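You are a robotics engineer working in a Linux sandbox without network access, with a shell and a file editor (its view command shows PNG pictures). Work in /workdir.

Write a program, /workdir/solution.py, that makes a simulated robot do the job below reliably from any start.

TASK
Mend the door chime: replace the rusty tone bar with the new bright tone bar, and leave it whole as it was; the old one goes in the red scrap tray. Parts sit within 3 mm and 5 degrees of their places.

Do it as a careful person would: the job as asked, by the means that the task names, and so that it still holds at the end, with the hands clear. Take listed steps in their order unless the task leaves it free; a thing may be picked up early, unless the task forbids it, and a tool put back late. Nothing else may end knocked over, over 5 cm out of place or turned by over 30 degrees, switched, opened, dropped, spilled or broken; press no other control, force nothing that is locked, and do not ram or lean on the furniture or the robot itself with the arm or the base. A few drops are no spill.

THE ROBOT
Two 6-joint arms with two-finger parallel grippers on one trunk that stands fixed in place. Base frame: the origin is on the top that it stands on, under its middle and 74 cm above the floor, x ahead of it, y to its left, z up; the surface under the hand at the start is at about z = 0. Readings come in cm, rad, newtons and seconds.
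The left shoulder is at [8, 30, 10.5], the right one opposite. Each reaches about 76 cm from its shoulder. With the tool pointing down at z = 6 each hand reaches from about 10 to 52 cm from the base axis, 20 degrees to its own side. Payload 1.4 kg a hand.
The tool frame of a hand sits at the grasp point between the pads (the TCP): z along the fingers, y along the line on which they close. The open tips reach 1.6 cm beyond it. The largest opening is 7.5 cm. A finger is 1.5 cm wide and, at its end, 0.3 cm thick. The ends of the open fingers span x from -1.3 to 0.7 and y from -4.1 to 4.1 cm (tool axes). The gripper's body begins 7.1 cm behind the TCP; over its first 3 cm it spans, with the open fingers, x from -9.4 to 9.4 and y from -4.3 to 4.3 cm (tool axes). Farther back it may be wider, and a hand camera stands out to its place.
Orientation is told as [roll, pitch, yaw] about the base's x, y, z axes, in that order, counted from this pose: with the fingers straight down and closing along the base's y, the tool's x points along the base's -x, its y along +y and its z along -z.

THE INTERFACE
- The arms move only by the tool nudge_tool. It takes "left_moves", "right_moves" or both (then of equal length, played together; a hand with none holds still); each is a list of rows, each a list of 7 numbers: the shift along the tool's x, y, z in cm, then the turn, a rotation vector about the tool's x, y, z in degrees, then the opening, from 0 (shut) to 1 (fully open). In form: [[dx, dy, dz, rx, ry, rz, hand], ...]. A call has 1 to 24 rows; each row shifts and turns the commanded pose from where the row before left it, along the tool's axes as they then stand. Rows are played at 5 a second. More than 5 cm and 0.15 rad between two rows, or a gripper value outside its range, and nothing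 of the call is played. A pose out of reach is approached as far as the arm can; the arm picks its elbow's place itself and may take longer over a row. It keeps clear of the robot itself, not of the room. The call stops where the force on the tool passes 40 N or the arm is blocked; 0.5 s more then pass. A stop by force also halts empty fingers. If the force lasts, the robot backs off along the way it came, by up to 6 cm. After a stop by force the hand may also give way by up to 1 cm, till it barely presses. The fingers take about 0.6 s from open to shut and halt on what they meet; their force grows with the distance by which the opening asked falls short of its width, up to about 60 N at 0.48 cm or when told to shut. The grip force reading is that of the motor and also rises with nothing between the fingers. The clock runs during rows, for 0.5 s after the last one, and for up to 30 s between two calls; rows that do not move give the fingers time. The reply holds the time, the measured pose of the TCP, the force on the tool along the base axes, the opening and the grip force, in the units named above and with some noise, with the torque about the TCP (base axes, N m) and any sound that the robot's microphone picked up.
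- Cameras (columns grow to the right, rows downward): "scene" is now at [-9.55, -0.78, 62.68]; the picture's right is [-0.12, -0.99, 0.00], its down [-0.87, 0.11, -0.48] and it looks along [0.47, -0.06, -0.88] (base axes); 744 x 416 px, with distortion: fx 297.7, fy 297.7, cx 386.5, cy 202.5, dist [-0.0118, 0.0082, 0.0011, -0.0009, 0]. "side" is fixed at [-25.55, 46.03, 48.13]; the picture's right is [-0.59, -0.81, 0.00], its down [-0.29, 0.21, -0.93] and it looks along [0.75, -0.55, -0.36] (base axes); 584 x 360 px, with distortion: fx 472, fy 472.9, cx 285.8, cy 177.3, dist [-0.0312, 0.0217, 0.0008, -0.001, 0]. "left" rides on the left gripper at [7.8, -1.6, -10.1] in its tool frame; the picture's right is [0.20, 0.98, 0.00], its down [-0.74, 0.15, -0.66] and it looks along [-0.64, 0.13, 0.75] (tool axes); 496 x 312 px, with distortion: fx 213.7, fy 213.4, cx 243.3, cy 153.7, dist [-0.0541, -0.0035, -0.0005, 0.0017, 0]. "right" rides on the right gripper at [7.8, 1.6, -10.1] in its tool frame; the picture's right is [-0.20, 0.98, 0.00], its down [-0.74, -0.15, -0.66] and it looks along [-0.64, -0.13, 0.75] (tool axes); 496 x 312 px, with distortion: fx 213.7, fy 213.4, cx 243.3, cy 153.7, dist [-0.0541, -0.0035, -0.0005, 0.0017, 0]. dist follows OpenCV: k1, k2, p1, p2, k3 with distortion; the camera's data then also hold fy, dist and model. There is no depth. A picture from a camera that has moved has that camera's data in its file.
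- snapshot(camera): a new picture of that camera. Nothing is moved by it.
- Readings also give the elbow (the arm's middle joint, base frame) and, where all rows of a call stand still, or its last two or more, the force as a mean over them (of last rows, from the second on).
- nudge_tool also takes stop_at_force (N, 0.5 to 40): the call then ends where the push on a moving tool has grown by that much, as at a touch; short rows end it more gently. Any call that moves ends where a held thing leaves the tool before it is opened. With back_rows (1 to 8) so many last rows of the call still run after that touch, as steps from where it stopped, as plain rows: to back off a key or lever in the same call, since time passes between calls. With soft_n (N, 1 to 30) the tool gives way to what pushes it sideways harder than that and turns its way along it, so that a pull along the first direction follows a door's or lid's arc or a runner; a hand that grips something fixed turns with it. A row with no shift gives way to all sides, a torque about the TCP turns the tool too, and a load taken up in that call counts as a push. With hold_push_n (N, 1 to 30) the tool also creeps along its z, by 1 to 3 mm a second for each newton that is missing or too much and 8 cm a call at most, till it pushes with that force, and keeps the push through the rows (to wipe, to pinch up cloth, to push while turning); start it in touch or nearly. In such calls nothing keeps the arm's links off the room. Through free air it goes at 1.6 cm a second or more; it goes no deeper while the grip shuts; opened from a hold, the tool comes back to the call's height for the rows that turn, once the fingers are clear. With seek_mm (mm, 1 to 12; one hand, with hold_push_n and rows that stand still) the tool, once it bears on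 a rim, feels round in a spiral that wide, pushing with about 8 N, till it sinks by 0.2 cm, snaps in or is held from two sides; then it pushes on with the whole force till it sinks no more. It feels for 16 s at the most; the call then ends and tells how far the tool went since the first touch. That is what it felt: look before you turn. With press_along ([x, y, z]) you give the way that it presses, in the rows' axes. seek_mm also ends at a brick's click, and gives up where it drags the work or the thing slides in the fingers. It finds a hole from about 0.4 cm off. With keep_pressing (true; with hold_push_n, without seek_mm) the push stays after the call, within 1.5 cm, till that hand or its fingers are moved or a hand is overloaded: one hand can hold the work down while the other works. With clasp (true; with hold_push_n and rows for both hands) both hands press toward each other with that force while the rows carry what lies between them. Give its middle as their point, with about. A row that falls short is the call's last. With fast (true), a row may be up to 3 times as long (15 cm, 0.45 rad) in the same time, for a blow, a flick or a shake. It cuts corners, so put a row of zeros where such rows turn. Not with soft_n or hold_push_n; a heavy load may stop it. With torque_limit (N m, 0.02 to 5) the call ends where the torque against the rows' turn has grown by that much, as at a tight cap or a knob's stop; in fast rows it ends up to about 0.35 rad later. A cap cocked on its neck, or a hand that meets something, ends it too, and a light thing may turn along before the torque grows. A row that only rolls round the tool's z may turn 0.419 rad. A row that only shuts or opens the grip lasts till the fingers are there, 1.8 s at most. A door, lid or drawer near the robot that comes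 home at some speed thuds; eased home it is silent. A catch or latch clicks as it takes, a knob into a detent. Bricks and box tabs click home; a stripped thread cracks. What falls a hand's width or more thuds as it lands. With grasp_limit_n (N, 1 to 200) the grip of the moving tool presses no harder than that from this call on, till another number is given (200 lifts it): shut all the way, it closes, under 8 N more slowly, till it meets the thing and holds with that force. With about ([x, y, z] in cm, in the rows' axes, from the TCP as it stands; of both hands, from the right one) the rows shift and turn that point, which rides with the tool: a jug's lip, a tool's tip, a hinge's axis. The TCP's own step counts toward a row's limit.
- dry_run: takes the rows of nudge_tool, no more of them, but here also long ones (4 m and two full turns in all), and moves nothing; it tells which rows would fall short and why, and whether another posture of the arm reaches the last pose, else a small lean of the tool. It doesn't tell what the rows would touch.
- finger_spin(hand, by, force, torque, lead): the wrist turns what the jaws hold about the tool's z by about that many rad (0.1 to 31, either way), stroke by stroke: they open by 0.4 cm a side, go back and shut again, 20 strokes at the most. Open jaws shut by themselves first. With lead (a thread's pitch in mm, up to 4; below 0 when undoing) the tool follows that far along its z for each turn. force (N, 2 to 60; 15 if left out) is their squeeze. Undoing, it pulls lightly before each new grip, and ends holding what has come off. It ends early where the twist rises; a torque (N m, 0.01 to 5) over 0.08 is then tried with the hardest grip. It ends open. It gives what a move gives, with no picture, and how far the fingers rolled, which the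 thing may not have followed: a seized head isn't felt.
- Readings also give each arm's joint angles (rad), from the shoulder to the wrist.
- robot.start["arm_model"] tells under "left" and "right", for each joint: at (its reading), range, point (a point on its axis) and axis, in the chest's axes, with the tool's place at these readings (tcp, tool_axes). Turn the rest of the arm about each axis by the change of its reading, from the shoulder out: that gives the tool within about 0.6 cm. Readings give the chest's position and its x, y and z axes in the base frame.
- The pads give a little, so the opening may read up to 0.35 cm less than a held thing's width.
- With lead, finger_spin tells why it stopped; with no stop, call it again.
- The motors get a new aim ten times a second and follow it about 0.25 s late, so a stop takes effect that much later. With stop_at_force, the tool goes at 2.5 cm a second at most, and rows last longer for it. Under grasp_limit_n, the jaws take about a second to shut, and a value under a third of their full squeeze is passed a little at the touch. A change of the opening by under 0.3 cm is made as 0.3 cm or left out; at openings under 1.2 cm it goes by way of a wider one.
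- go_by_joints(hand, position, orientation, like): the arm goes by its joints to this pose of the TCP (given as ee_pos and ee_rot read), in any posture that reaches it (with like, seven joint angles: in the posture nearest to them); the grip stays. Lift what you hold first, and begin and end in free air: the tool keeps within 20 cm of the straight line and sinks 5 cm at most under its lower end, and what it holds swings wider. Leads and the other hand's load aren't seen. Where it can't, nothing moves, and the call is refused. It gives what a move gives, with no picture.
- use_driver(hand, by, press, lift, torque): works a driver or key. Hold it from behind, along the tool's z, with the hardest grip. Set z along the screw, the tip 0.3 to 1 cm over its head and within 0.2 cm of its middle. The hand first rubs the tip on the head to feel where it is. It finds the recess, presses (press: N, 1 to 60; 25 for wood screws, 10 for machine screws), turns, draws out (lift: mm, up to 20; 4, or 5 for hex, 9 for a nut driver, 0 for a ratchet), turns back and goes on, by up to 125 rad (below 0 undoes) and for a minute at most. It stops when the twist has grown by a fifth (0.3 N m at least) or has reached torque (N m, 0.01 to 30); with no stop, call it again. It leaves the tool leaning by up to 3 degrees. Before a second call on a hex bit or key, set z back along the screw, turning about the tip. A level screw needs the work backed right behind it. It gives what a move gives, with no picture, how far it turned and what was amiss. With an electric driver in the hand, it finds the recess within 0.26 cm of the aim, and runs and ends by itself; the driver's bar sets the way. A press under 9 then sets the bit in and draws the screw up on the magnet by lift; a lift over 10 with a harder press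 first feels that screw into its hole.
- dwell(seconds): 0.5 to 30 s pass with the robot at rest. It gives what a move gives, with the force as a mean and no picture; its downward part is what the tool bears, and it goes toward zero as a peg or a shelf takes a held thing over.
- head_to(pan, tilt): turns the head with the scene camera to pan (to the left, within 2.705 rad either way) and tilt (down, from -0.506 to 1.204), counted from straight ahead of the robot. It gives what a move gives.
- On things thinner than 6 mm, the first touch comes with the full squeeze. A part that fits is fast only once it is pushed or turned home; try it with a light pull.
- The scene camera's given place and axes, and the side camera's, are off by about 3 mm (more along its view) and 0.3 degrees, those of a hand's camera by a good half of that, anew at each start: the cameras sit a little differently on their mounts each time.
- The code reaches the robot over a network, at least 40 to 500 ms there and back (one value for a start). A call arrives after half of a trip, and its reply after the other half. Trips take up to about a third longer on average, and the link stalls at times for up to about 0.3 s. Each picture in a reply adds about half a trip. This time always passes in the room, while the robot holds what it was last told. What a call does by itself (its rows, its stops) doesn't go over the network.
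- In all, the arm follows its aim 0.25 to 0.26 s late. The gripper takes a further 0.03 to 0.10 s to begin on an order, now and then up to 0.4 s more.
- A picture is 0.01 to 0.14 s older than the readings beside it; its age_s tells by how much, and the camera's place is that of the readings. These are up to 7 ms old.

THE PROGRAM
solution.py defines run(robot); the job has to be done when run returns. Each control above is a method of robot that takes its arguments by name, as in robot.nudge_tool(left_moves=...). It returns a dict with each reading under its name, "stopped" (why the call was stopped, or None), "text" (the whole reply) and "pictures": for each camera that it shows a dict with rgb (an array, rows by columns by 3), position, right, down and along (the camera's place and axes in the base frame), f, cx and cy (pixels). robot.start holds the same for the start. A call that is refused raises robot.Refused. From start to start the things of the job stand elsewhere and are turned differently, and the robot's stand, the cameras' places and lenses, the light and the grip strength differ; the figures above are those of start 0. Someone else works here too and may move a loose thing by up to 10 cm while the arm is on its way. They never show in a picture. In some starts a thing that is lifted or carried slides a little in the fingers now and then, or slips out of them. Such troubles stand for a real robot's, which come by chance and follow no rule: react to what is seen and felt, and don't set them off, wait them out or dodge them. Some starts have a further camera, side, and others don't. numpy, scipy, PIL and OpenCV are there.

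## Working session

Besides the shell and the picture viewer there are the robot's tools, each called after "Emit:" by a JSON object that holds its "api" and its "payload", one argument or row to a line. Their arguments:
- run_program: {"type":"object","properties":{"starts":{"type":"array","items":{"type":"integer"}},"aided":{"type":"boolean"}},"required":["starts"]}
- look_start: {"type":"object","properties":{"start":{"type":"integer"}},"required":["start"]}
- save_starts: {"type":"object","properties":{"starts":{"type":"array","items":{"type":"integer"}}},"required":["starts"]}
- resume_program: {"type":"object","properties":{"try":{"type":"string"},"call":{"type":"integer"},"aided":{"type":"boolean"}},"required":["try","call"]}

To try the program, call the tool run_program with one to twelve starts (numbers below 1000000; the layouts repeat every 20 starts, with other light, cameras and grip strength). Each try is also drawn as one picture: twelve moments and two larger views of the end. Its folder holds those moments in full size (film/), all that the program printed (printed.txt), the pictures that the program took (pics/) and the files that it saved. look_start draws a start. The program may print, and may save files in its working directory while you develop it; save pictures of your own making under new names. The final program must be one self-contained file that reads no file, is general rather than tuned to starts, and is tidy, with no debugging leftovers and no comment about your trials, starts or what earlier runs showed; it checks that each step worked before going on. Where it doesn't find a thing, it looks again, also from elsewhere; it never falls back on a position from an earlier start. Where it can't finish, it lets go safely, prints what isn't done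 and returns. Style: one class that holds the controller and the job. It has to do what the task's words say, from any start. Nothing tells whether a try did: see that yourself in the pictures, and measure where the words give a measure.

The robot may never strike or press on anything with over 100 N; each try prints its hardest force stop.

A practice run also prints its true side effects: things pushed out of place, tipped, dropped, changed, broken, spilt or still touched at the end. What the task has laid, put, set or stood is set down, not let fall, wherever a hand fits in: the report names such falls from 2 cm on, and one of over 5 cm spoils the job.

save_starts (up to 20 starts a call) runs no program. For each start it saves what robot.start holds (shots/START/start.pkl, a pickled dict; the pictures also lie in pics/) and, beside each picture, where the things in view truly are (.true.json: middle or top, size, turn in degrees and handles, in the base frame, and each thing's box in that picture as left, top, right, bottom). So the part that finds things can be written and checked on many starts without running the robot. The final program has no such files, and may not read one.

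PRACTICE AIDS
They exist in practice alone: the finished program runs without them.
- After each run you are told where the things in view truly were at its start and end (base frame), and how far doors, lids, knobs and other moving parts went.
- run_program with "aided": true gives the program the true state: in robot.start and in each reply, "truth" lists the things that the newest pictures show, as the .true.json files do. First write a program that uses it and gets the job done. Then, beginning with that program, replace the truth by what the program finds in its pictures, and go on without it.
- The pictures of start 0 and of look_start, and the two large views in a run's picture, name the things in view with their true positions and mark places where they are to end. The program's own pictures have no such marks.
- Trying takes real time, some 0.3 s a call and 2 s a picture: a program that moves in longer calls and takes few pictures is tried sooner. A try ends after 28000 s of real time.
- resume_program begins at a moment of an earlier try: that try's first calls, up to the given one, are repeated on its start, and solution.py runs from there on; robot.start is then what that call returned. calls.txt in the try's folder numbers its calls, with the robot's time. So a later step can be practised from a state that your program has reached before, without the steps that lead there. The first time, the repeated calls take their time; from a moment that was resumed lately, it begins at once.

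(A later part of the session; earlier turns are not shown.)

```bash
cd /workdir; sed -n 1,480p src/d_job.py
```

```text
# ------------------------------------------------------------------------------------------------- the job

class ChimeRepair:
    """The controller of both arms and the job. A step that does not work raises RuntimeError."""

    FULL_OPENING, FULL_GRIP, SOFT_GRIP = 7.5, 200, 22
    LIGHT_PULL, FIRM_PUSH, HARDEST = 12, 20, 34
    HEADING = {"right": np.pi / 2, "left": -np.pi / 2}
    ATTEMPTS = 8

    def __init__(self, robot):
        self.robot, self.state, self.heard = robot, robot.start, ""
        self.chest = pose(self.state["chest position"], np.array(self.state["chest axes"]).T)
        self.arms = {hand: self.new_arm(hand) for hand in self.HEADING}
        self.board = self.chime = None
        self.cover = self.new_thing("cover", COVER, (0, 0, COVER_SEAT), 3.6, COVER_ROOF + 0.25, entry=0.8, snaps=True)
        self.keepers = [self.new_thing("keeper", KEEPER, (BAR_X, y, KEEPER_SEAT), 1.6, 0.3,
                                       entry=PIN_TOP - KEEPER_SEAT, snaps=True) for y in (PIN_Y, -PIN_Y)]
        self.rusty, self.bright = [self.new_thing(name, body, (BAR_X, 0, BAR_SEAT), 2.2, -0.35, PIN_TOP - BAR_SEAT)
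                                   for name, body in (("rusty bar", RUSTY_BAR), ("bright bar", BRIGHT_BAR))]
        self.tray = self.new_thing("scrap tray", TRAY)
        self.things = [self.cover, *self.keepers, self.rusty, self.bright, self.tray]

    @staticmethod
    def new_thing(name, body, seat=(0, 0, 0), width=0.0, grip_level=0.0, entry=0.0, snaps=False):
        """seat is its place in the chime, entry how far above that it is free, T its pose as last known."""
        height = max(solid.high[2] for solid in body)
        plan = Record(**{**vars(body[0]), "high": np.r_[body[0].high[:2], min(height, COVER_ROOF)]})
        return Record(name=name, body=body, plan=plan, height=height, seat=np.array(seat, float), width=width,
                      grip_level=grip_level, entry=entry, snaps=snaps, small=body is KEEPER,
                      T=None, seated=False, fallen=False, in_hand=None, as_gripped=None, parking=None)

    def new_arm(self, hand):
        view = make_view(self.robot.start["pictures"][hand])
        told_mount = inv(self.reading(hand)) @ view.camera
        return Record(model=self.state["arm_model"][hand], aim=self.reading(hand), held=None, resting=True,
                      rest=self.reading(hand)[:3, 3] + [-5, 0, 1], opening=self.state[hand + "_width"],
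                      told_mount=told_mount, mount=told_mount, mount_cov=spread((0.1, 0.1, 0.25), (0.15, 0.15, 0.15)),
                      error=np.zeros(len(ERROR_PRIOR)), error_cov=ERROR_PRIOR.copy())

    def note(self, *words):
        pass

    # ---- where the hands are

    def reading(self, hand):
        axes = Rotation.from_euler("xyz", self.state[hand + "_ee_rot"]).as_matrix() @ FINGERS_DOWN
        return pose(self.state[hand + "_ee_pos"], axes)

    def lead(self, hand):
        """How far the commanded pose is ahead of the tool; it grows with the load."""
        return norm((self.arms[hand].aim - self.reading(hand))[:3, 3])

    def error_map(self, hand, joints=None):
        joints = self.state[hand + "_joint angles"] if joints is None else joints
        return error_map(self.arms[hand].model, self.chest, joints)

    def tool(self, hand):
        """The tool's true pose, as far as it is known."""
        return self.reading(hand) @ twist(self.error_map(hand) @ self.arms[hand].error)

    def solve(self, hand, goal):
        """The reading at which the tool truly stands at goal, and how far the arm falls short of that."""
        arm = self.arms[hand]
        joints = self.state[hand + "_joint angles"]
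        for _ in range(2):
            reading = goal @ inv(twist(self.error_map(hand, joints) @ arm.error))
            joints, miss = inverse(arm.model, self.chest, reading, joints)
        return goal @ inv(twist(self.error_map(hand, joints) @ arm.error)), miss

    def reaches(self, hand, goal):
        """Whether the arm gets to goal and to well above it, with some tilt to spare."""
        steeper = goal @ twist([0, 0, 0, 0, np.radians(4), 0])
        return all(self.solve(hand, T)[1] < 0.1 for T in (raised(steeper, 4), goal))

    def scene(self, *but):
        """The board, the chime and all things of known place."""
        known = [thing for thing in self.things if thing.T is not None and not any(thing is other for other in but)]
        return [(BOARD, self.board), (CHIME, self.chime), *((thing.body, thing.T) for thing in known)]

    # ---- moving

    def play(self, hand, aims, step, **options):
        """Leads the commanded pose through aims in straight lines."""
        arm = self.arms[hand]
        opening = float(np.clip(arm.opening / self.FULL_OPENING, 0, 1))
        path, at = [], arm.aim
        for aim in aims:
            x = untwist(inv(at) @ aim)
            count = int(max(1, np.ceil(norm(x[:3]) / step), np.ceil(norm(x[3:]) / 0.12)))
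            path += [at @ twist(x * (i + 1) / count) for i in range(count)]
            at = aim
        for first in range(0, len(path), 24):
            rows, before = [], self.reading(hand)
            for aim in path[first:first + 24]:
                x = untwist(inv(at if rows else arm.aim) @ aim)
                rows.append([*x[:3].tolist(), *np.degrees(x[3:]).tolist(), opening])
                at = aim
            self.state = self.robot.nudge_tool(**{hand + "_moves": rows}, **options)
            self.heard += self.state.get("heard") or ""
            arm.aim = self.reading(hand) if self.state["stopped"] else at
            self.loosen(arm, norm((self.reading(hand) - before)[:3, 3]))
            if arm.held:
                self.check_hold(hand)
            if self.state["stopped"]:
                raise RuntimeError(f"the {hand} hand was stopped")

    @staticmethod
    def loosen(arm, distance):
        """The play in the joints is known only until the arm moves on."""
        keep = np.r_[np.ones(len(arm.error) - 6), np.full(6, np.exp(-0.1 - distance))]
        arm.error *= keep
        arm.error_cov *= np.outer(keep, keep)
        arm.error_cov[-6:, -6:] += (1 - keep[-1] ** 2) * PLAY

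    def holds(self, hand, thing):
        return self.state[hand + "_width"] > 0.4 * thing.width

    def check_hold(self, hand):
        arm = self.arms[hand]
        thing = arm.held
        thing.T = self.tool(hand) @ thing.in_hand
        if not self.holds(hand, thing) or "left the tool" in (self.state["stopped"] or ""):
            arm.held, thing.fallen = None, True
            level = top_level(self.scene(thing), thing.T[:3, 3])
            thing.T = flat_pose((*thing.T[:2, 3], min(level, thing.T[2, 3])), yaw_of(thing.T))
            raise RuntimeError(f"the {thing.name} slipped out of the fingers")

    def check_way(self, hand):
        """Where the arm falls short, the next rows start from there; where it meets something, it gives way."""
        if "out of reach" in self.state["text"]:
            self.arms[hand].aim = self.reading(hand)
        elif self.lead(hand) > 1.7:
            self.play(hand, [self.reading(hand)], 1.0)
            self.arms[hand].aim = self.reading(hand)
            raise RuntimeError(f"the {hand} hand met something on its way")

    def move(self, hand, *goals, step=1.0):
        """Takes the tool through true poses in free air."""
        self.play(hand, [self.solve(hand, goal)[0] for goal in goals], step)
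        self.note("move", hand, goals[-1][:3, 3])
        self.check_way(hand)

    def shift(self, hand, by, step=0.5):
        """Shifts the commanded pose, in the base's axes."""
        self.play(hand, [pose(by) @ self.arms[hand].aim], step)

    def steer(self, hand, goal, by, step):
        """Shifts the commanded pose and turns it so that the tool comes nearer to the axes of goal."""
        aim = self.arms[hand].aim
        turn = Rotation.from_matrix(goal[:3, :3] @ self.tool(hand)[:3, :3].T) ** 0.7
        self.play(hand, [pose(aim[:3, 3] + by, turn.as_matrix() @ aim[:3, :3])], step)

    def settle(self, hand, goal, within):
        """Creeps against the joints' friction until the tool is at goal."""
        for _ in range(6):
            now = self.tool(hand)
            off = (goal - now)[:3, 3]
            off[2] *= abs(off[2]) > 0.15
            if norm(off) < within and norm(untwist(inv(now) @ goal)[3:]) < 0.1 * within + 0.005:
                break
            self.steer(hand, goal, 0.9 * off, 0.5)
            self.check_way(hand)
        self.note("settled", hand, goal[:3, 3])
        if norm((goal - self.tool(hand))[:3, 3]) > 1:
            raise RuntimeError(f"the {hand} hand does not get there")

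    def sink(self, hand, goal, step=0.4):
        """Lowers the tool in line with goal until it is there or something bears it."""
        arm = self.arms[hand]
        free_aim, stalled = arm.aim, 0.0
        while stalled < 0.85:
            off = (goal - self.tool(hand))[:3, 3]
            if off[2] > -0.07:
                return
            down = np.clip(-0.8 * off[2], 0.15, step)
            self.shift(hand, (0.7 * off[0], 0.7 * off[1], -down))
            self.note("sink", hand, goal[:3, 3])
            stalled += down
            if (goal - self.tool(hand))[2, 3] - off[2] > 0.4 * down:
                free_aim, stalled = arm.aim, 0.0
        self.play(hand, [raised(free_aim, -0.15)], 0.5)

    def push(self, hand, force, until=lambda: False):
        """Builds up a push straight down, or a pull if force is below 0; returns the aim that takes it back."""
        start, aim, way = self.tool(hand), self.arms[hand].aim, np.sign(force)
        wanted = self.state[hand + "_contact_force"][2] + force
        while not until() and abs(self.arms[hand].aim - aim)[2, 3] < 10:
            missing = way * (wanted - self.state[hand + "_contact_force"][2])
            if missing < 1:
                break
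            aside = 0.5 * (start - self.tool(hand))[:2, 3]
            self.steer(hand, start, (*aside, -way * np.clip(missing / 8, 0.3, 0.7)), 0.3)
            self.note("push" if way > 0 else "pull", hand, *[self.state[h + "_contact_force"][2] for h in self.arms])
        return aim

    def travel(self, hand, goal):
        """Goes to goal on a path that clears everything, a held thing no higher than it has to be."""
        arm = self.arms[hand]
        now = self.tool(hand)
        points = np.vstack([*fingers(max(arm.opening, self.state[hand + "_width"])), CAMERA_HULL])
        if arm.held:
            low, high = arm.held.plan.low, arm.held.plan.high
            grid = product(*(np.linspace(a, b, int((b - a) / 2.5) + 2) for a, b in zip(low, high)))
            points = np.vstack([points, apply(arm.held.in_hand, list(grid))])
        distance, angle = norm((goal - now)[:2, 3]), norm(untwist(inv(now) @ goal)[3:])
        step, margin = (1.5, 1.0) if arm.held else (2.5, 2.5)
        way = [between(now, goal, share) for share in np.linspace(0, 1, int(max(distance / step, angle / 0.1)) + 2)]
        swept = np.array([apply(T, points) for T in way])
        heights = np.array([T[2, 3] for T in way])
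        lowest = heights + margin + (top_level(self.scene(arm.held), swept, 1.3) - swept[..., 2]).max(1)
        lowest = np.minimum(np.maximum.accumulate(lowest), np.maximum.accumulate(lowest[::-1])[::-1])
        way = [raised(T, lift) for T, lift in zip(way, np.maximum(lowest - heights, 0))]
        self.move(hand, *(way if distance > 1 or angle > 0.1 else []), goal, step=1.05 * step)

    def withdraw(self, hand):
        """Takes a hand out of the way."""
        arm = self.arms[hand]
        if not arm.resting:
            turned = self.tool(hand) if arm.held else hand_pose(arm.rest, self.HEADING[hand], 10)
            self.travel(hand, pose(arm.rest, turned[:3, :3]))
            arm.resting = True

    def go(self, hand, goal):
        """Travels to goal once the other hand is out of the way, and returns a picture from there."""
        for other in self.arms:
            if other != hand:
                self.withdraw(other)
        self.arms[hand].resting = False
        self.travel(hand, goal)
        return self.look(hand)

    def set_jaws(self, hand, opening, squeeze=FULL_GRIP):
        arm = self.arms[hand]
        arm.opening = opening
        self.play(hand, [arm.aim], 1.0, grasp_limit_n=squeeze)

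    # ---- looking

    def snapshot(self, camera):
        reply = self.robot.snapshot(camera=camera)
        self.heard += reply.get("heard") or ""
        return make_view(reply["pictures"][camera])

    def surroundings(self, view, *but):
        """The scene in the camera's frame."""
        return [(body, inv(view.camera) @ T) for body, T in self.scene(*but)]

    def fit_bench(self, view, pivot, cov):
        """Fits the chime with the parts that are latched on it, and with the board unless it has moved on that."""
        latched = [thing for thing in self.things if thing.seated and thing is not self.bright]
        body = CHIME + [solid for thing in latched for solid in shifted(thing.body, thing.seat)]
        body += BOARD if self.chime is self.board else []
        found = fit(view, body, inv(view.camera) @ self.chime, pivot, cov, self.surroundings(view, *latched)[2:])
        found.good = found.score > 0.6 and found.support > 15 or found.score > 0.5 and found.support > 75
        return found

    def calibrate(self, hand, view):
        """Finds how the camera sits on the hand from where the fingers show."""
        arm = self.arms[hand]
        edges = finger_edges(self.state[hand + "_width"])
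        found = refine(view, lambda T: edges, inv(arm.mount), np.eye(4), arm.mount_cov, reaches=(6, 4, 3, 2, 1.5, 1.5))
        if found.score > 0.7:
            arm.mount, arm.mount_cov = inv(found.T), found.cov

    def look(self, hand):
        """A picture from the hand, whose true pose is told from the bench in it."""
        arm = self.arms[hand]
        view = self.snapshot(hand)
        mask_hand(view, arm.mount, self.state[hand + "_width"])
        reading, A = view.camera @ inv(arm.told_mount), self.error_map(hand)
        error, cov = A @ arm.error, A @ arm.error_cov @ A.T
        view.camera = reading @ twist(error) @ arm.mount
        if arm.held:
            arm.held.T = view.camera @ inv(arm.mount) @ arm.held.in_hand
        bench = self.fit_bench(view, inv(arm.mount), cov)
        if bench.good:
            gain = arm.error_cov @ A.T @ inv(cov)
            arm.error += gain @ (untwist(twist(error) @ inv(twist(bench.x))) - error)
            arm.error_cov -= gain @ (cov - bench.cov) @ gain.T
            view.camera = reading @ twist(A @ arm.error) @ arm.mount
        view.gain = colour_gain(view, self.surroundings(view))
        self.note("look", hand, view, bench)
        if bench.support > 15 and not bench.good:
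            self.follow_chime(view)
        if arm.held:
            self.see_held(hand, view)
        return view

    def overview(self):
        """A picture from the head, with both hands out of the way."""
        for hand in self.arms:
            self.withdraw(hand)
        view = self.snapshot("scene")
        bench = self.fit_bench(view, np.eye(4), spread((0.6, 0.6, 0.8), (0.5, 0.5, 0.5)))
        if bench.good:
            view.camera = self.chime @ inv(bench.T)
        view.gain = colour_gain(view, self.surroundings(view))
        self.note("look", "scene", view, bench)
        return view

    def fit_thing(self, thing, view, guess, shifts, degrees):
        """Fits a thing near guess; its leeway is given in level axes about its middle."""
        middle = flat_pose(apply(guess, (0, 0, thing.height / 2)), yaw_of(guess))
        found = fit(view, thing.body, inv(view.camera) @ guess, inv(view.camera) @ middle, spread(shifts, degrees),
                    self.surroundings(view, thing))
        found.pose = view.camera @ found.T
        self.note("see", thing, view, found)
        return found

    def see_held(self, hand, view):
        """Finds how the held thing sits between the fingers. One picture cannot tell the distance of a small
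        thing, so that is taken to slide only downward."""
        arm = self.arms[hand]
        thing, tool = arm.held, view.camera @ inv(arm.mount)
        leeway = ((0.05, 0.04, 0.25), (0.3, 0.3, 0.3)) if thing.small else ((0.1, 0.25, 0.25), (4, 1, 1.5))
        found = self.fit_thing(thing, view, tool @ thing.as_gripped, *leeway)
        if found.score > 0.55:
            thing.in_hand = inv(tool) @ found.pose
        thing.T = tool @ thing.in_hand

    def see(self, thing, view, guess, slack=0.4, least=0.7):
        """Looks for a resting thing close to guess; says whether at least that share of its outline is there."""
        rise, lean = (0.02, 0.2) if thing.small else (0.5 * slack, 2 * slack)
        found = self.fit_thing(thing, view, guess, (slack, slack, rise), (lean, lean, 8 * slack))
        if found.score > least and found.ends > 0.5 and found.support > 7:
            thing.T = found.pose
            return True
        return False

    def plausible(self, thing, view, T):
        """Whether a thing at T lies in the work area and inside nothing else. The rusty bar must also differ in
        colour from the brass one."""
        x, y, _ = apply(inv(self.board), T[:3, 3])
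        if not (-30 < x < 16 and abs(y) < 39):
            return False
        if thing.small:
            middle = apply(T, KEEPER_MIDDLE)
            return top_level(self.scene(thing), middle) < middle[2] + 0.5
        across, along = np.meshgrid((-0.6, 0.6), np.linspace(-0.8, 0.8, 13))
        top = apply(T, np.dstack([across, along, np.ones_like(along)]) * thing.plan.high)
        sunk = top_level(self.scene(thing), top) - top[..., 2] + thing.plan.high[2] - thing.grip_level
        share = colour_share(view, thing.plan.colour, top, self.scene(thing))
        return sunk.max() < 1.0 and (thing is not self.rusty or np.nansum(share) > 0.62 * np.isfinite(share).sum())

    def spot(self, thing, view, middle, radius):
        """The likeliest poses, best first, of a thing that may lie anywhere and anyhow round middle."""
        def merit(found):
            return found.score + found.ends + 0.3 * np.log(found.support)

        scene, places = self.scene(thing), []
        for T in sweep(view, thing.plan, scene, middle, radius):
            if thing.small:
                poses = [keeper_pose(apply(T, KEEPER_MIDDLE), i * np.pi / 4, 90) for i in range(4)]
                leeway = (0.5, 0.5, 0.05), (0.3, 0.3, 15)
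            else:
                poses = [at_rest(thing.plan, scene, T @ pose((0, slide, 0))) for slide in (0, -2, 2, -4, 4)]
                leeway = (1, 1, 0.8), (5, 5, 4)
            fits = [self.fit_thing(thing, view, guess, *leeway) for guess in (T, *poses)]
            fits = [one for one in fits if one.score > 0.65 and one.ends > 0.5 and one.support > 8]
            places += sorted((one for one in fits if self.plausible(thing, view, one.pose)), key=merit)[-1:]
        return [found.pose for found in sorted(places, key=merit)[::-1][:2]]

    def inspect(self, place, height, beyond, heading=1.0):
        """A picture of a place from the nearest free hand that gets its fingertips to that height and that far
        beyond it, or None. heading is a share of the hand's usual one."""
        for hand in sorted(self.arms, key=lambda hand: norm(self.arms[hand].rest[:2] - place[:2] + [0, 10])):
            yaw = heading * self.HEADING[hand]
            tip = np.array([place[0] + beyond * np.cos(yaw), place[1] + beyond * np.sin(yaw), height])
            for goal in (hand_pose(tip, yaw, tilt) for tilt in range(-10, 40, 10)):
                if not self.arms[hand].held and self.solve(hand, goal)[1] < 0.1:
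                    self.arms[hand].opening = self.FULL_OPENING
                    return self.go(hand, goal)
        return None

    def survey(self, thing, place):
        """Looks for a thing round a place from higher up."""
        view = self.inspect(place, 14, -3)
        return self.spot(thing, view, place, 20) if view else []

    def guesses(self, thing):
        """Where to look for a thing: where it was, then wherever it shows from farther and farther away."""
        if thing.T is not None and not thing.fallen:
            yield thing.T
        last = (self.chime if thing.T is None else thing.T)[:3, 3]
        if thing is not self.tray:
            yield from self.survey(thing, last)
        yield from self.spot(thing, self.overview(), self.chime[:3, 3], 40)
        all_over = apply(self.board, list(product((3, -12), (-18, 0, 20), [0])))
        for place in [last + [4, 6, 0], last - [4, 6, 0], *all_over]:
            yield from self.survey(thing, place)

    def locate(self, thing, visit):
        """Finds a loose thing and ends over it; visit(T) takes a hand there and returns its picture."""
        for guess in self.guesses(thing):
            for _ in range(3):
                view = visit(guess)
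                if view is None:
                    break
                if self.see(thing, view, guess, 0.6, 0.6) and self.plausible(thing, view, thing.T):
                    return
                guess = next(iter(self.spot(thing, view, guess[:3, 3], 14)), None)
                if guess is None:
                    break
        raise RuntimeError(f"the {thing.name} is nowhere to be seen")

    def spot_chime(self, view, middle, radius, least):
        """The chime's pose if at least that share of its outline shows round middle, else None."""
        body = (shifted(COVER[:3], self.cover.seat) + CHIME[1:3] if self.cover.seated else CHIME) + BOARD[:2]
        for guess in sweep(view, body[0], [([block(99, 99, (-1, 0), WOOD)], np.eye(4))], middle, radius):
            T0 = inv(view.camera) @ guess
            found = fit(view, body, T0, T0, spread((0.8, 0.8, 0.3), (0.3, 0.3, 3)))
            if found.score > least:
                seen = view.camera @ found.T
                return flat_pose((*seen[:2, 3], 0), yaw_of(seen))
        return None

    def place_chime(self, T):
        self.chime = T
        for thing in self.things:
            if thing.seated:
                thing.T = T @ pose(thing.seat)
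        for keeper, y in zip(self.keepers, (8.1, 5.3)):
            keeper.parking = T @ pose((0, y, BASE_TOP))

    def find_chime(self):
        """Finds the closed chime with the head camera, turning the head if need be; returns the picture."""
        view = make_view(self.robot.start["pictures"]["scene"])
        for pan in (0, -0.5, 0.5, None):
            view.gain = np.full(3, np.percentile(view.rgb.min(2), 97) / np.mean(WHITE))
            self.board = self.spot_chime(view, np.array([38, 0]), 45, 0.6)
            if self.board is not None:
                self.place_chime(self.board)
                return view
            if pan is not None:
                self.state = self.robot.head_to(pan=pan, tilt=0.9)
                view = self.snapshot("scene")
        raise RuntimeError("the chime is nowhere to be seen")

    def follow_chime(self, view):
        """Looks whether the chime shows somewhere else than it is thought to be."""
        T = self.spot_chime(view, self.chime[:3, 3], 12, 0.65)
        if T is not None and norm(untwist(inv(self.chime) @ T) * [1, 1, 1, 10, 10, 10]) > 1:
            self.place_chime(T)
            raise RuntimeError("the chime has moved")

    # ---- handling

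    def clash(self, thing, tool):
        """How deep the hand, open for a thing and at that pose, would reach into anything else."""
        points = apply(tool, hand_points(thing.width + 1.1))
        return max(0, (top_level(self.scene(thing), points, 0.15) - points[:, 2]).max())

    def plan_grip(self, thing, T, target):
        """How to take a thing to target: the hand, the thing's pose (turned as its symmetry allows) and the tool's
        pose in it."""
        options = []
        turns = np.radians(range(0, 360, 30) if thing.small else (0, 180))
        tilts = range(20 if thing.small and thing.seated else 5, 40, 5)  # leaves room for the hand that steadies
        for hand, turn, tilt, along in product(self.arms, turns, tilts, [0] if thing.small else [0, -2, 2]):
            turned = (flat_pose(T[:3, 3], yaw_of(self.chime)) if thing.small else T) @ flat_pose(yaw=turn)
            tip = np.array([0, along, thing.grip_level + 0.5 * np.sin(np.radians(tilt))])
            grip = hand_pose(tip, self.HEADING[hand], tilt)
            clash = self.clash(thing, turned @ grip)
            cost = tilt + 25 * abs(yaw_of(inv(self.chime) @ turned)) + 20 * (hand == "left") + 20 * abs(along)
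            options.append((cost + 100 * clash, hand, turned, raised(grip, min(clash, max(0, -thing.grip_level)))))
        for _, hand, turned, grip in sorted(options, key=lambda option: option[0]):
            if self.reaches(hand, turned @ grip) and self.reaches(hand, target @ grip):
                return Record(hand=hand, T=turned, grip=grip)
        raise RuntimeError(f"no hand can take the {thing.name} to its place")

    def approach(self, thing, target):
        """Brings an open hand over a thing; returns the plan of the grip."""
        plans = []

        def visit(T):
            plan = self.plan_grip(thing, T, target)
            plans.append(plan)
            self.arms[plan.hand].opening = thing.width + 1.6
```

```bash
cd /workdir; sed -n '481,$p' src/d_job.py
```

```text
            return self.go(plan.hand, raised(plan.T @ plan.grip, thing.height - thing.grip_level + 2.5))

        if thing.seated:
            visit(thing.T)
        elif thing.small:
            if thing.fallen:
                self.stand_up(thing)
            thing.fallen = not self.see(thing, visit(thing.T), thing.T, 0.4)
            if thing.fallen:
                raise RuntimeError(f"the {thing.name} is no longer in its place")
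        else:
            self.locate(thing, visit)
            thing.fallen = False
        plan = plans[-1]
        turn = yaw_of(inv(thing.T) @ plan.T)
        thing.T = thing.T @ flat_pose(yaw=turn if thing.small else np.pi * round(turn / np.pi))
        return plan

    def grasp(self, hand, thing, grip):
        """Takes hold of a thing from close above it; grip is the tool's pose in the thing's frame."""
        arm = self.arms[hand]
        above = thing.height - thing.grip_level + 0.4
        self.move(hand, raised(thing.T @ grip, above))
        view = self.look(hand)
        if not thing.seated and not self.see(thing, view, thing.T, 0.3, 0.5):
            raise RuntimeError(f"the {thing.name} is no longer in its place")
        arm.opening = thing.width + 1.1
        self.settle(hand, raised(thing.T @ grip, above), 0.15)
        goal = thing.T @ grip
        tips = apply(goal, FINGERTIP + np.outer((-0.5, 0.5), (0, arm.opening, 0)))
        on_the_flat = (tips[:, 2] - top_level(self.scene(thing), tips)).max() < 0.25
        self.sink(hand, raised(goal, -0.4 * on_the_flat), 0.6)
        if (self.tool(hand) - goal)[2, 3] > 0.5:
            raise RuntimeError(f"the fingers did not get down beside the {thing.name}")
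        self.set_jaws(hand, 0, self.SOFT_GRIP if thing.small and not thing.seated else self.FULL_GRIP)
        self.note("gripped", hand)
        if abs(self.state[hand + "_width"] - thing.width + 0.1) > 0.4:
            raise RuntimeError(f"the fingers missed the {thing.name}")
        view = self.look(hand)
        shows_well = thing is self.cover or thing is self.bright
        if not thing.seated and not self.see(thing, view, thing.T, 0.15) and shows_well:
            raise RuntimeError(f"the {thing.name} has shifted")
        thing.as_gripped = inv(self.tool(hand)) @ thing.T
        thing.as_gripped[1, 3] -= apply(thing.as_gripped, (0, 0, max(thing.grip_level, 0) + 0.4))[1]
        thing.in_hand = thing.as_gripped
        if thing.seated:
            self.draw_off(hand, thing)
        arm.held = thing

    def pull(self, hand, thing, force):
        """Pulls a gripped part straight up with that force at the most; says whether it has come off."""
        def risen():
            return self.tool(hand)[2, 3] > start + 0.6

        start, self.heard = self.tool(hand)[2, 3], ""
        slack = self.push(hand, -force, lambda: "pop" in self.heard or risen())
        if "pop" in self.heard or risen() and self.lead(hand) < 1.3 and self.holds(hand, thing):
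            return True
        self.play(hand, [slack], 0.5)
        return False

    def steady(self, hand, thing):
        """Holds the chime down by the front of its plate, leaning away from the hand that grips a part.
        Returns the aim that takes the push back."""
        arm, side = self.arms[hand], -np.sign(self.HEADING[hand])
        y = side * min(side * thing.seat[1] + thing.plan.high[1] + 8.7, 13.3)
        goal = self.chime @ hand_pose(np.array([-7.3, y, PLATE_TOP + 0.6]), 0, 15, 27 * side)
        arm.opening, arm.resting = 0, False
        self.travel(hand, pose((0, 6 * side, 6)) @ goal)
        self.look(hand)
        self.move(hand, pose((0, side, 2.5)) @ goal)
        self.look(hand)
        self.move(hand, goal)
        self.settle(hand, goal, 0.2)
        return self.push(hand, self.FIRM_PUSH)

    def draw_off(self, hand, thing):
        """Draws a gripped part off its seat; if it sits tight, the other hand holds the chime down."""
        arm, start = self.arms[hand], self.tool(hand)
        helper, slack = next(other for other in self.arms if other != hand), None
        if not self.pull(hand, thing, self.LIGHT_PULL):
            slack = self.steady(helper, thing)
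            if not self.pull(hand, thing, self.HARDEST):
                raise RuntimeError(f"the {thing.name} does not come off")
        thing.seated, arm.held = False, thing
        self.move(hand, raised(start, max(thing.entry + 0.6, (self.tool(hand) - start)[2, 3])), step=0.5)
        if slack is not None:
            self.play(helper, [slack, raised(slack, 3)], 1.0)

    def carry(self, hand, T):
        return self.go(hand, T @ inv(self.arms[hand].held.in_hand))

    def let_go(self, hand):
        """Opens the fingers, draws them up and returns a picture from there."""
        arm = self.arms[hand]
        thing, arm.held = arm.held, None
        self.set_jaws(hand, thing.width + 1.1)
        self.shift(hand, (0, 0, thing.height - thing.grip_level + 2), 1.0)
        return self.look(hand)

    def lay(self, hand, T):
        """Sets the held thing down at T and sees that it stands there."""
        thing = self.arms[hand].held
        self.carry(hand, raised(T, 0.7 - 2 * min(0, thing.grip_level)))
        self.sink(hand, raised(T, -1.0) @ inv(thing.in_hand))
        thing.T = flat_pose((*thing.T[:2, 3], T[2, 3]), yaw_of(thing.T))
        view = self.let_go(hand)
        if not (self.see(thing, view, thing.T) or thing is self.rusty and self.plausible(thing, view, thing.T)):
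            thing.fallen = True
            raise RuntimeError(f"the {thing.name} is not where it was set down")

    def thread(self, hand, thing, home):
        """Lowers the held part onto its seat, trying again a little aside where it stands on something."""
        self.carry(hand, raised(home, thing.entry + 0.8))
        for aside in ((0, 0), (0, 0), (0, 1), (0, -1), (1, 0), (-1, 0), (0, 2), (0, -2)):
            aim = home @ pose((0.12 * aside[0], 0.12 * aside[1], 0))
            for _ in range(2):
                self.settle(hand, raised(aim, thing.entry + 0.3) @ inv(thing.in_hand), 0.06)
                self.look(hand)
                if norm((aim - thing.T)[:2, 3]) < 0.08:
                    break
            self.sink(hand, raised(aim, -1.0) @ inv(thing.in_hand), 0.3)
            view = self.look(hand)
            if (thing.T - home)[2, 3] < 0.5 * thing.entry and lean_of(thing.T) < 6:
                return
            if thing.small:
                on_pin = raised(thing.T, PIN_TOP - 0.05 - thing.T[2, 3])
                found = self.fit_thing(thing, view, on_pin, (0.2, 0.2, 0.03), (0.3, 0.3, 0.3))
                if found.score > 0.7:
                    thing.in_hand = thing.as_gripped = self.arms[hand].mount @ found.T
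            self.shift(hand, (0, 0, 1.0))
        raise RuntimeError(f"the {thing.name} does not go on")

    def snap_in(self, hand, force):
        """Pushes on the part under the tool until it snaps in, with that force at the most."""
        self.play(hand, [self.push(hand, force, lambda: "snap" in self.heard)], 1.0)

    def press(self, hand, thing):
        """Pushes a part home with the shut fingertips."""
        axes = self.tool(hand)[:3, :3]
        above = pose(apply(thing.T, (0, 0, thing.height + 0.6)) - axes @ FINGERTIP, axes)
        self.set_jaws(hand, 0)
        self.move(hand, above)
        self.settle(hand, above, 0.15)
        self.snap_in(hand, self.HARDEST)
        self.shift(hand, (0, 0, 1.5), 1.0)
        self.arms[hand].opening = thing.width + 1.1

    def free_hands(self):
        """Sets down whatever is held and lifts the open fingers clear."""
        for hand, arm in self.arms.items():
            thing = arm.held
            try:
                if thing:
                    self.lay(hand, thing.parking)
            except (RuntimeError, self.robot.Refused):
                if arm.held:
                    self.sink(hand, raised(self.tool(hand), -thing.T[2, 3]))
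                    self.let_go(hand)
                thing.fallen = True
            if not arm.resting:
                self.set_jaws(hand, min(self.state[hand + "_width"] + 1.1, self.FULL_OPENING))
                self.move(hand, raised(self.tool(hand), 4))

    # ---- the steps

    def pick(self, thing, target):
        """Picks a thing up with a hand that can take it to target, and returns that hand."""
        plan = self.approach(thing, target)
        self.grasp(plan.hand, thing, plan.grip)
        return plan.hand

    def prepare(self):
        """Finds the chime and the tray, and chooses where parts are to wait."""
        for hand in self.arms:
            self.calibrate(hand, make_view(self.robot.start["pictures"][hand]))
        for thing in (self.cover, self.rusty, *self.keepers):
            thing.seated = True
        view = self.find_chime()
        view.gain = colour_gain(view, self.surroundings(view))
        self.tray.T = next(iter(self.spot(self.tray, view, self.chime[:3, 3], 40)), None)
        self.bright.T = self.bright.parking = self.chime @ pose(RESTS)
        front = self.chime[0, 3] - 17.8
        self.cover.parking, self.rusty.parking = flat_pose((front, -6, 0)), flat_pose((front + 4, 14, 0))

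    def park(self, thing):
        self.lay(self.pick(thing, thing.parking), thing.parking)

    def scrap(self, thing):
        """Lays a thing in the tray."""
        def place(tray):
            turn = np.pi * round(yaw_of(inv(self.chime) @ tray) / np.pi)
            return flat_pose(apply(tray, (0, 0, TRAY_FLOOR)), yaw_of(tray) + turn)

        if self.tray.T is None:
            self.tray.T = next(self.guesses(self.tray), None)
            if self.tray.T is None:
                raise RuntimeError("the scrap tray is nowhere to be seen")
        plan = self.approach(thing, place(self.tray.T))
        if (abs(apply(inv(self.tray.T) @ thing.T, corners(thing.plan))) < (5.5, 8.5, 2.2)).all():
            return
        self.grasp(plan.hand, thing, plan.grip)
        self.locate(self.tray, lambda tray: self.carry(plan.hand, raised(place(tray), self.tray.height + 0.8)))
        self.lay(plan.hand, place(self.tray.T))

    def mount(self, thing):
        """Puts a part on its seat, presses it home if it snaps, and sees that it sits there."""
        home = self.chime @ pose(thing.seat)
        hand = self.pick(thing, home)
        self.heard = ""
        self.thread(hand, thing, home)
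        if thing.small:
            self.snap_in(hand, self.FIRM_PUSH)
        seen = self.see(thing, self.let_go(hand), home, 0.3, 0.5)
        if not seen or norm((thing.T - home)[:3, 3]) > 0.5 or lean_of(thing.T) > 3:
            thing.fallen = not seen
            raise RuntimeError(f"the {thing.name} is not on its seat")
        if thing.snaps and "snap" not in self.heard:
            self.press(hand, thing)
            if "snap" not in self.heard:
                raise RuntimeError(f"the {thing.name} did not snap in")
        thing.T, thing.seated = home, True

    def attempt(self, step, *things):
        """Does a step, beginning it anew after a mishap; says whether it is done."""
        for _ in range(self.ATTEMPTS):
            try:
                step(*things)
                return True
            except (RuntimeError, self.robot.Refused) as mishap:
                print(f"{str(mishap).capitalize()}.")
                self.note("MISHAP", mishap)
            try:
                self.free_hands()
            except (RuntimeError, self.robot.Refused) as mishap:
                print(f"{str(mishap).capitalize()}.")
        return False

    def run(self):
        steps = [("find the chime", self.prepare),
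                 ("take the cover off", self.park, self.cover),
                 *(("take a keeper off", self.park, keeper) for keeper in self.keepers),
                 ("put the rusty bar in the tray", self.scrap, self.rusty),
                 ("put the bright bar on", self.mount, self.bright),
                 *(("put a keeper on", self.mount, keeper) for keeper in self.keepers[::-1]),
                 ("put the cover on", self.mount, self.cover)]
        while steps and self.attempt(*steps[0][1:]):
            steps.pop(0)
        for hand in self.arms:
            self.attempt(self.withdraw, hand)
        print("Not done: " + ", ".join(step[0] for step in steps) + "." if steps else "The chime is mended.")


def run(robot):
    ChimeRepair(robot).run()
```

```bash
cd /workdir; cat dev/hook.py dev/build.sh dev/exp_keeper.py dev/edit.py dev/replay.py dev/mont.py dev/forces.py; ls runs | tail -12
```

```text
# ---- development hook
import pickle as _pickle, time as _time, traceback as _tb
class Tap:
    def __init__(s,robot):
        s._r=robot; s.start=robot.start; s.Refused=robot.Refused; s.calls=[]; s.lines=[]; s.n=0
    def __getattr__(s,name):
        def call(**kw):
            s.n+=1
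            try: r=getattr(s._r,name)(**kw)
            except s.Refused as e:
                s.calls.append((name,kw,str(e))); s.lines.append('%3d REFUSED %s'%(s.n,e)); raise
            s.calls.append((name,kw,r))
            if r.get('stopped'): s.lines.append('%3d   STOP %s'%(s.n,r['stopped'][:130]))
            if r.get('heard'): s.lines.append('%3d   HEARD %s'%(s.n,r['heard']))
            return r
        return call
def _f(a,n=2): return '['+' '.join('%.*f'%(n,x) for x in a)+']'
class Dev(ChimeRepair):
    keep=None
    def rel(s,T):
        x=untwist(inv(s.chime)@T); return _f(x[:3])+_f(np.degrees(x[3:]),1)
    def note(s,kind,*a):
        st=s.state
        if kind=='look':
            h,v,f=a; txt='%s sc %.2f sup %.0f x %s%s g %s'%(h,f.score,f.support,_f(f.x[:3]),_f(np.degrees(f.x[3:]),1),_f(v.gain,1))
            if s.keep is not None: s.keep[s.robot.n]=(v,[f])
        elif kind in('see','held'):
            t,v,f=a; txt='%s sc %.2f sup %.0f at %s x %s%s'%(t.name,f.score,f.support,s.rel(v.camera@f.T),_f(f.x[:3]),_f(np.degrees(f.x[3:]),1))
            if s.keep is not None: s.keep.setdefault(s.robot.n,(v,[]))[1].append(f)
        elif a and isinstance(a[0],str) and a[0] in s.arms:
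            h=a[0]; arm=s.arms[h]; T=s.tool(h)
            txt='%s tip %s lead %s F %s w %.2f'%(h[0],_f(apply(inv(s.chime)@T,FINGERTIP)),_f(arm.aim[:3,3]-s.reading(h)[:3,3]),_f(st[h+'_contact_force'],1),st[h+'_width'])
            if arm.held: txt+=' thing '+s.rel(T@arm.held.in_hand)
            if len(a)>1 and isinstance(a[1],np.ndarray): txt+=' off '+_f(T[:3,3]-a[1])
            else: txt+=' '+' '.join(map(str,a[1:]))
        else: txt=' '.join(map(str,a))
        s.robot.lines.append('%3d %5.1f %s %s'%(s.robot.n,st['t'],kind,txt))
def run(robot):
    tap=Tap(robot)
    try: Dev(tap).run()
    except Exception: tap.lines.append(_tb.format_exc()); print('CRASH',_tb.format_exc()[-300:])
    finally:
        open('log.txt','w').write('\n'.join(tap.lines)+'\n')
        def slim(r):
            if isinstance(r,dict) and r.get('pictures'):
                r=dict(r); r['pictures']={c:{**p,'rgb':cv2.imencode('.png',p['rgb'])[1]} for c,p in r['pictures'].items()}
            return r
        _pickle.dump((slim(robot.start),[(n,k,slim(r)) for n,k,r in tap.calls]),open('calls.pkl','wb'))
cd /workdir; cat src/a_geom.py src/b_model.py src/c_vision.py src/d_job.py dev/hook.py > solution.py; python3 -c "import ast;ast.parse(open('/workdir/solution.py').read())"

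class Exp(Dev):
    def turn(s,k,t0,t1,place,heading):
        h='right'; mid=apply(k.T,KEEPER_MIDDLE)
        take=hand_pose(mid,heading,t0)@pose((0,0,0.4)); leave=hand_pose(place,heading,t1)@pose((0,0,0.4))
        s.arms[h].opening=3.2
        s.go(h,raised(take,3.5)); s.grasp(h,k,inv(k.T)@take)
        s.go(h,raised(leave,1.0)); s.sink(h,raised(leave,-1.0)); T=k.T; s.let_go(h)
        a=T[:3,2]; k.T=keeper_pose(place,np.arctan2(a[1],a[0]),90*round(lean_of(T)/90))
        v=s.inspect(place,6,4); r=s.spot(k,v,place,8)
        if r: k.T=pose(apply(r[0],KEEPER_MIDDLE)-place)@k.T
        m=apply(k.T,KEEPER_MIDDLE); s.note('AT',s.rel(k.T))
        for hd in (1,0.5,0): s.inspect(m,m[2]+2.5,0,hd)
        s.arms[h].opening=4
        for t in (30,10): s.go(h,hand_pose(m+[0,0,2],heading,t))
    def run(s):
        s.LIGHT_PULL=3
        s.prepare(); s.LIGHT_PULL=12; s.park(s.cover); s.LIGHT_PULL=3
        k=s.keepers[1]; s.park(s.keepers[0])
        place=apply(s.board,(5,-23,BOARD_TOP))
        k.parking=pose(place); s.park(k)
        mid=place+KEEPER_MIDDLE
        s.turn(k,35,-35,mid,np.radians(85))
        s.turn(k,35,-35,mid,np.radians(85))
Dev=Exp
def sub(path, pairs):
    s=open(path).read()
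    for a,b in pairs:
        assert s.count(a)==1,(s.count(a),a)
        s=s.replace(a,b)
    open(path,'w').write(s)
def method(path,name,new):
    """replace a method (or add the new text after it if new starts with +)"""
    import re
    s=open(path).read()
    m=re.search(r'^    def %s\(.*?(?=^    def |^    # ----|^    @|^\ndef )'%name,s,re.S|re.M); assert m,name
    if new.startswith('+'): s=s[:m.end()]+new[1:].lstrip('\n')+'\n'+s[m.end():]
    else: s=s[:m.start()]+(new.lstrip('\n')+'\n' if new else '')+s[m.end():]
    open(path,'w').write(s)
"""replay.py RUN call call ... : replays a run with its own solution.py (or CUR=1: the current one) and draws these looks"""
import sys,os,pickle,importlib.util,numpy as np,cv2
sys.path.insert(0,'/workdir/dev'); from draw import *
def load(run):
    start,calls=pickle.load(open(f'/workdir/runs/{run}/calls.pkl','rb'))
    def fat(r):
        if isinstance(r,dict) and r.get('pictures'):
            for p in r['pictures'].values(): p['rgb']=cv2.imdecode(p['rgb'],1)
        return r
    return fat(start),[(n,k,fat(r)) for n,k,r in calls]
def module(path):
    sp=importlib.util.spec_from_file_location('S',path); S=importlib.util.module_from_spec(sp); sp.loader.exec_module(S); return S
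class End(BaseException): pass
class Fake:
    class Refused(Exception): pass
    def __init__(s,run,last): s.start,s.calls=load(run); s.i=0; s.last=last
    def __getattr__(s,name):
        def call(**kw):
            if s.i>=min(len(s.calls),s.last) or s.calls[s.i][0]!=name: raise End()
            s.i+=1; r=s.calls[s.i-1][2]
            if isinstance(r,str): raise s.Refused(r)
            return r
        return call
def replay(run,last=10**6,cur=False):
    S=module('/workdir/solution.py' if cur else f'/workdir/runs/{run}/solution.py'); tap=S.Tap(Fake(run,last)); job=S.Dev(tap); job.keep={}
    try: job.run()
    except End: pass
    except Exception as e: print('ended',repr(e))
    return S,job
if __name__=='__main__':
    run=sys.argv[1]; want=list(map(int,sys.argv[2:])); S,job=replay(run,max(want),os.environ.get('CUR'))
    sc=float(os.environ.get('SC',1.5)); ims=[]
    for n in want:
        v,f=job.keep[n]; im=draw(S,v,[] if os.environ.get('RAW') else f,sc,str(n))
        if os.environ.get('CROP'):
            a=[int(int(x)*sc) for x in os.environ['CROP'].split(',')]; im=im[a[1]:a[3],a[0]:a[2]].copy(); cv2.putText(im,str(n),(3,14),0,.5,(0,255,255))
        ims.append(im)
    grid(ims,int(os.environ.get('NC',2)))
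import sys,cv2,numpy as np
out=sys.argv[1]; sc=float(sys.argv[2]); nc=int(sys.argv[3]); fs=sys.argv[4:]
ims=[]
for f in fs:
    i=cv2.imread(f); i=cv2.resize(i,None,fx=sc,fy=sc,interpolation=cv2.INTER_CUBIC)
    cv2.putText(i,f.split('/')[-1][:-4],(4,14),0,0.5,(0,255,255),1); ims.append(i)
H=max(i.shape[0] for i in ims);W=max(i.shape[1] for i in ims)
ims=[cv2.copyMakeBorder(i,0,H-i.shape[0],0,W-i.shape[1],0) for i in ims]
while len(ims)%nc: ims.append(np.zeros_like(ims[0]))
cv2.imwrite(out,np.vstack([np.hstack(ims[j:j+nc]) for j in range(0,len(ims),nc)]))
import sys,re,glob
for d in sorted(sum([glob.glob('runs/'+a+'*') for a in sys.argv[1:]],[])):
    out=[]; last=[]
    for l in open(d+'/log.txt'):
        m=re.search(r' (pull|push) . tip.*F \[(\S+) (\S+) (\S+)\]',l)
        if m: last.append(float(m.group(4)))
        if 'HEARD' in l: out.append(l.split()[-1]+' '+'/'.join('%.0f'%x for x in last[-2:])); last=[]
        if ' gripped ' in l: last=[]
    print(d[5:],' | '.join(out))
011_start28
011_start32
012_start20
012_start22
012_start26
012_start27
012_start28
012_start32
013_start32
014_start32
015_start32
016_start22
```

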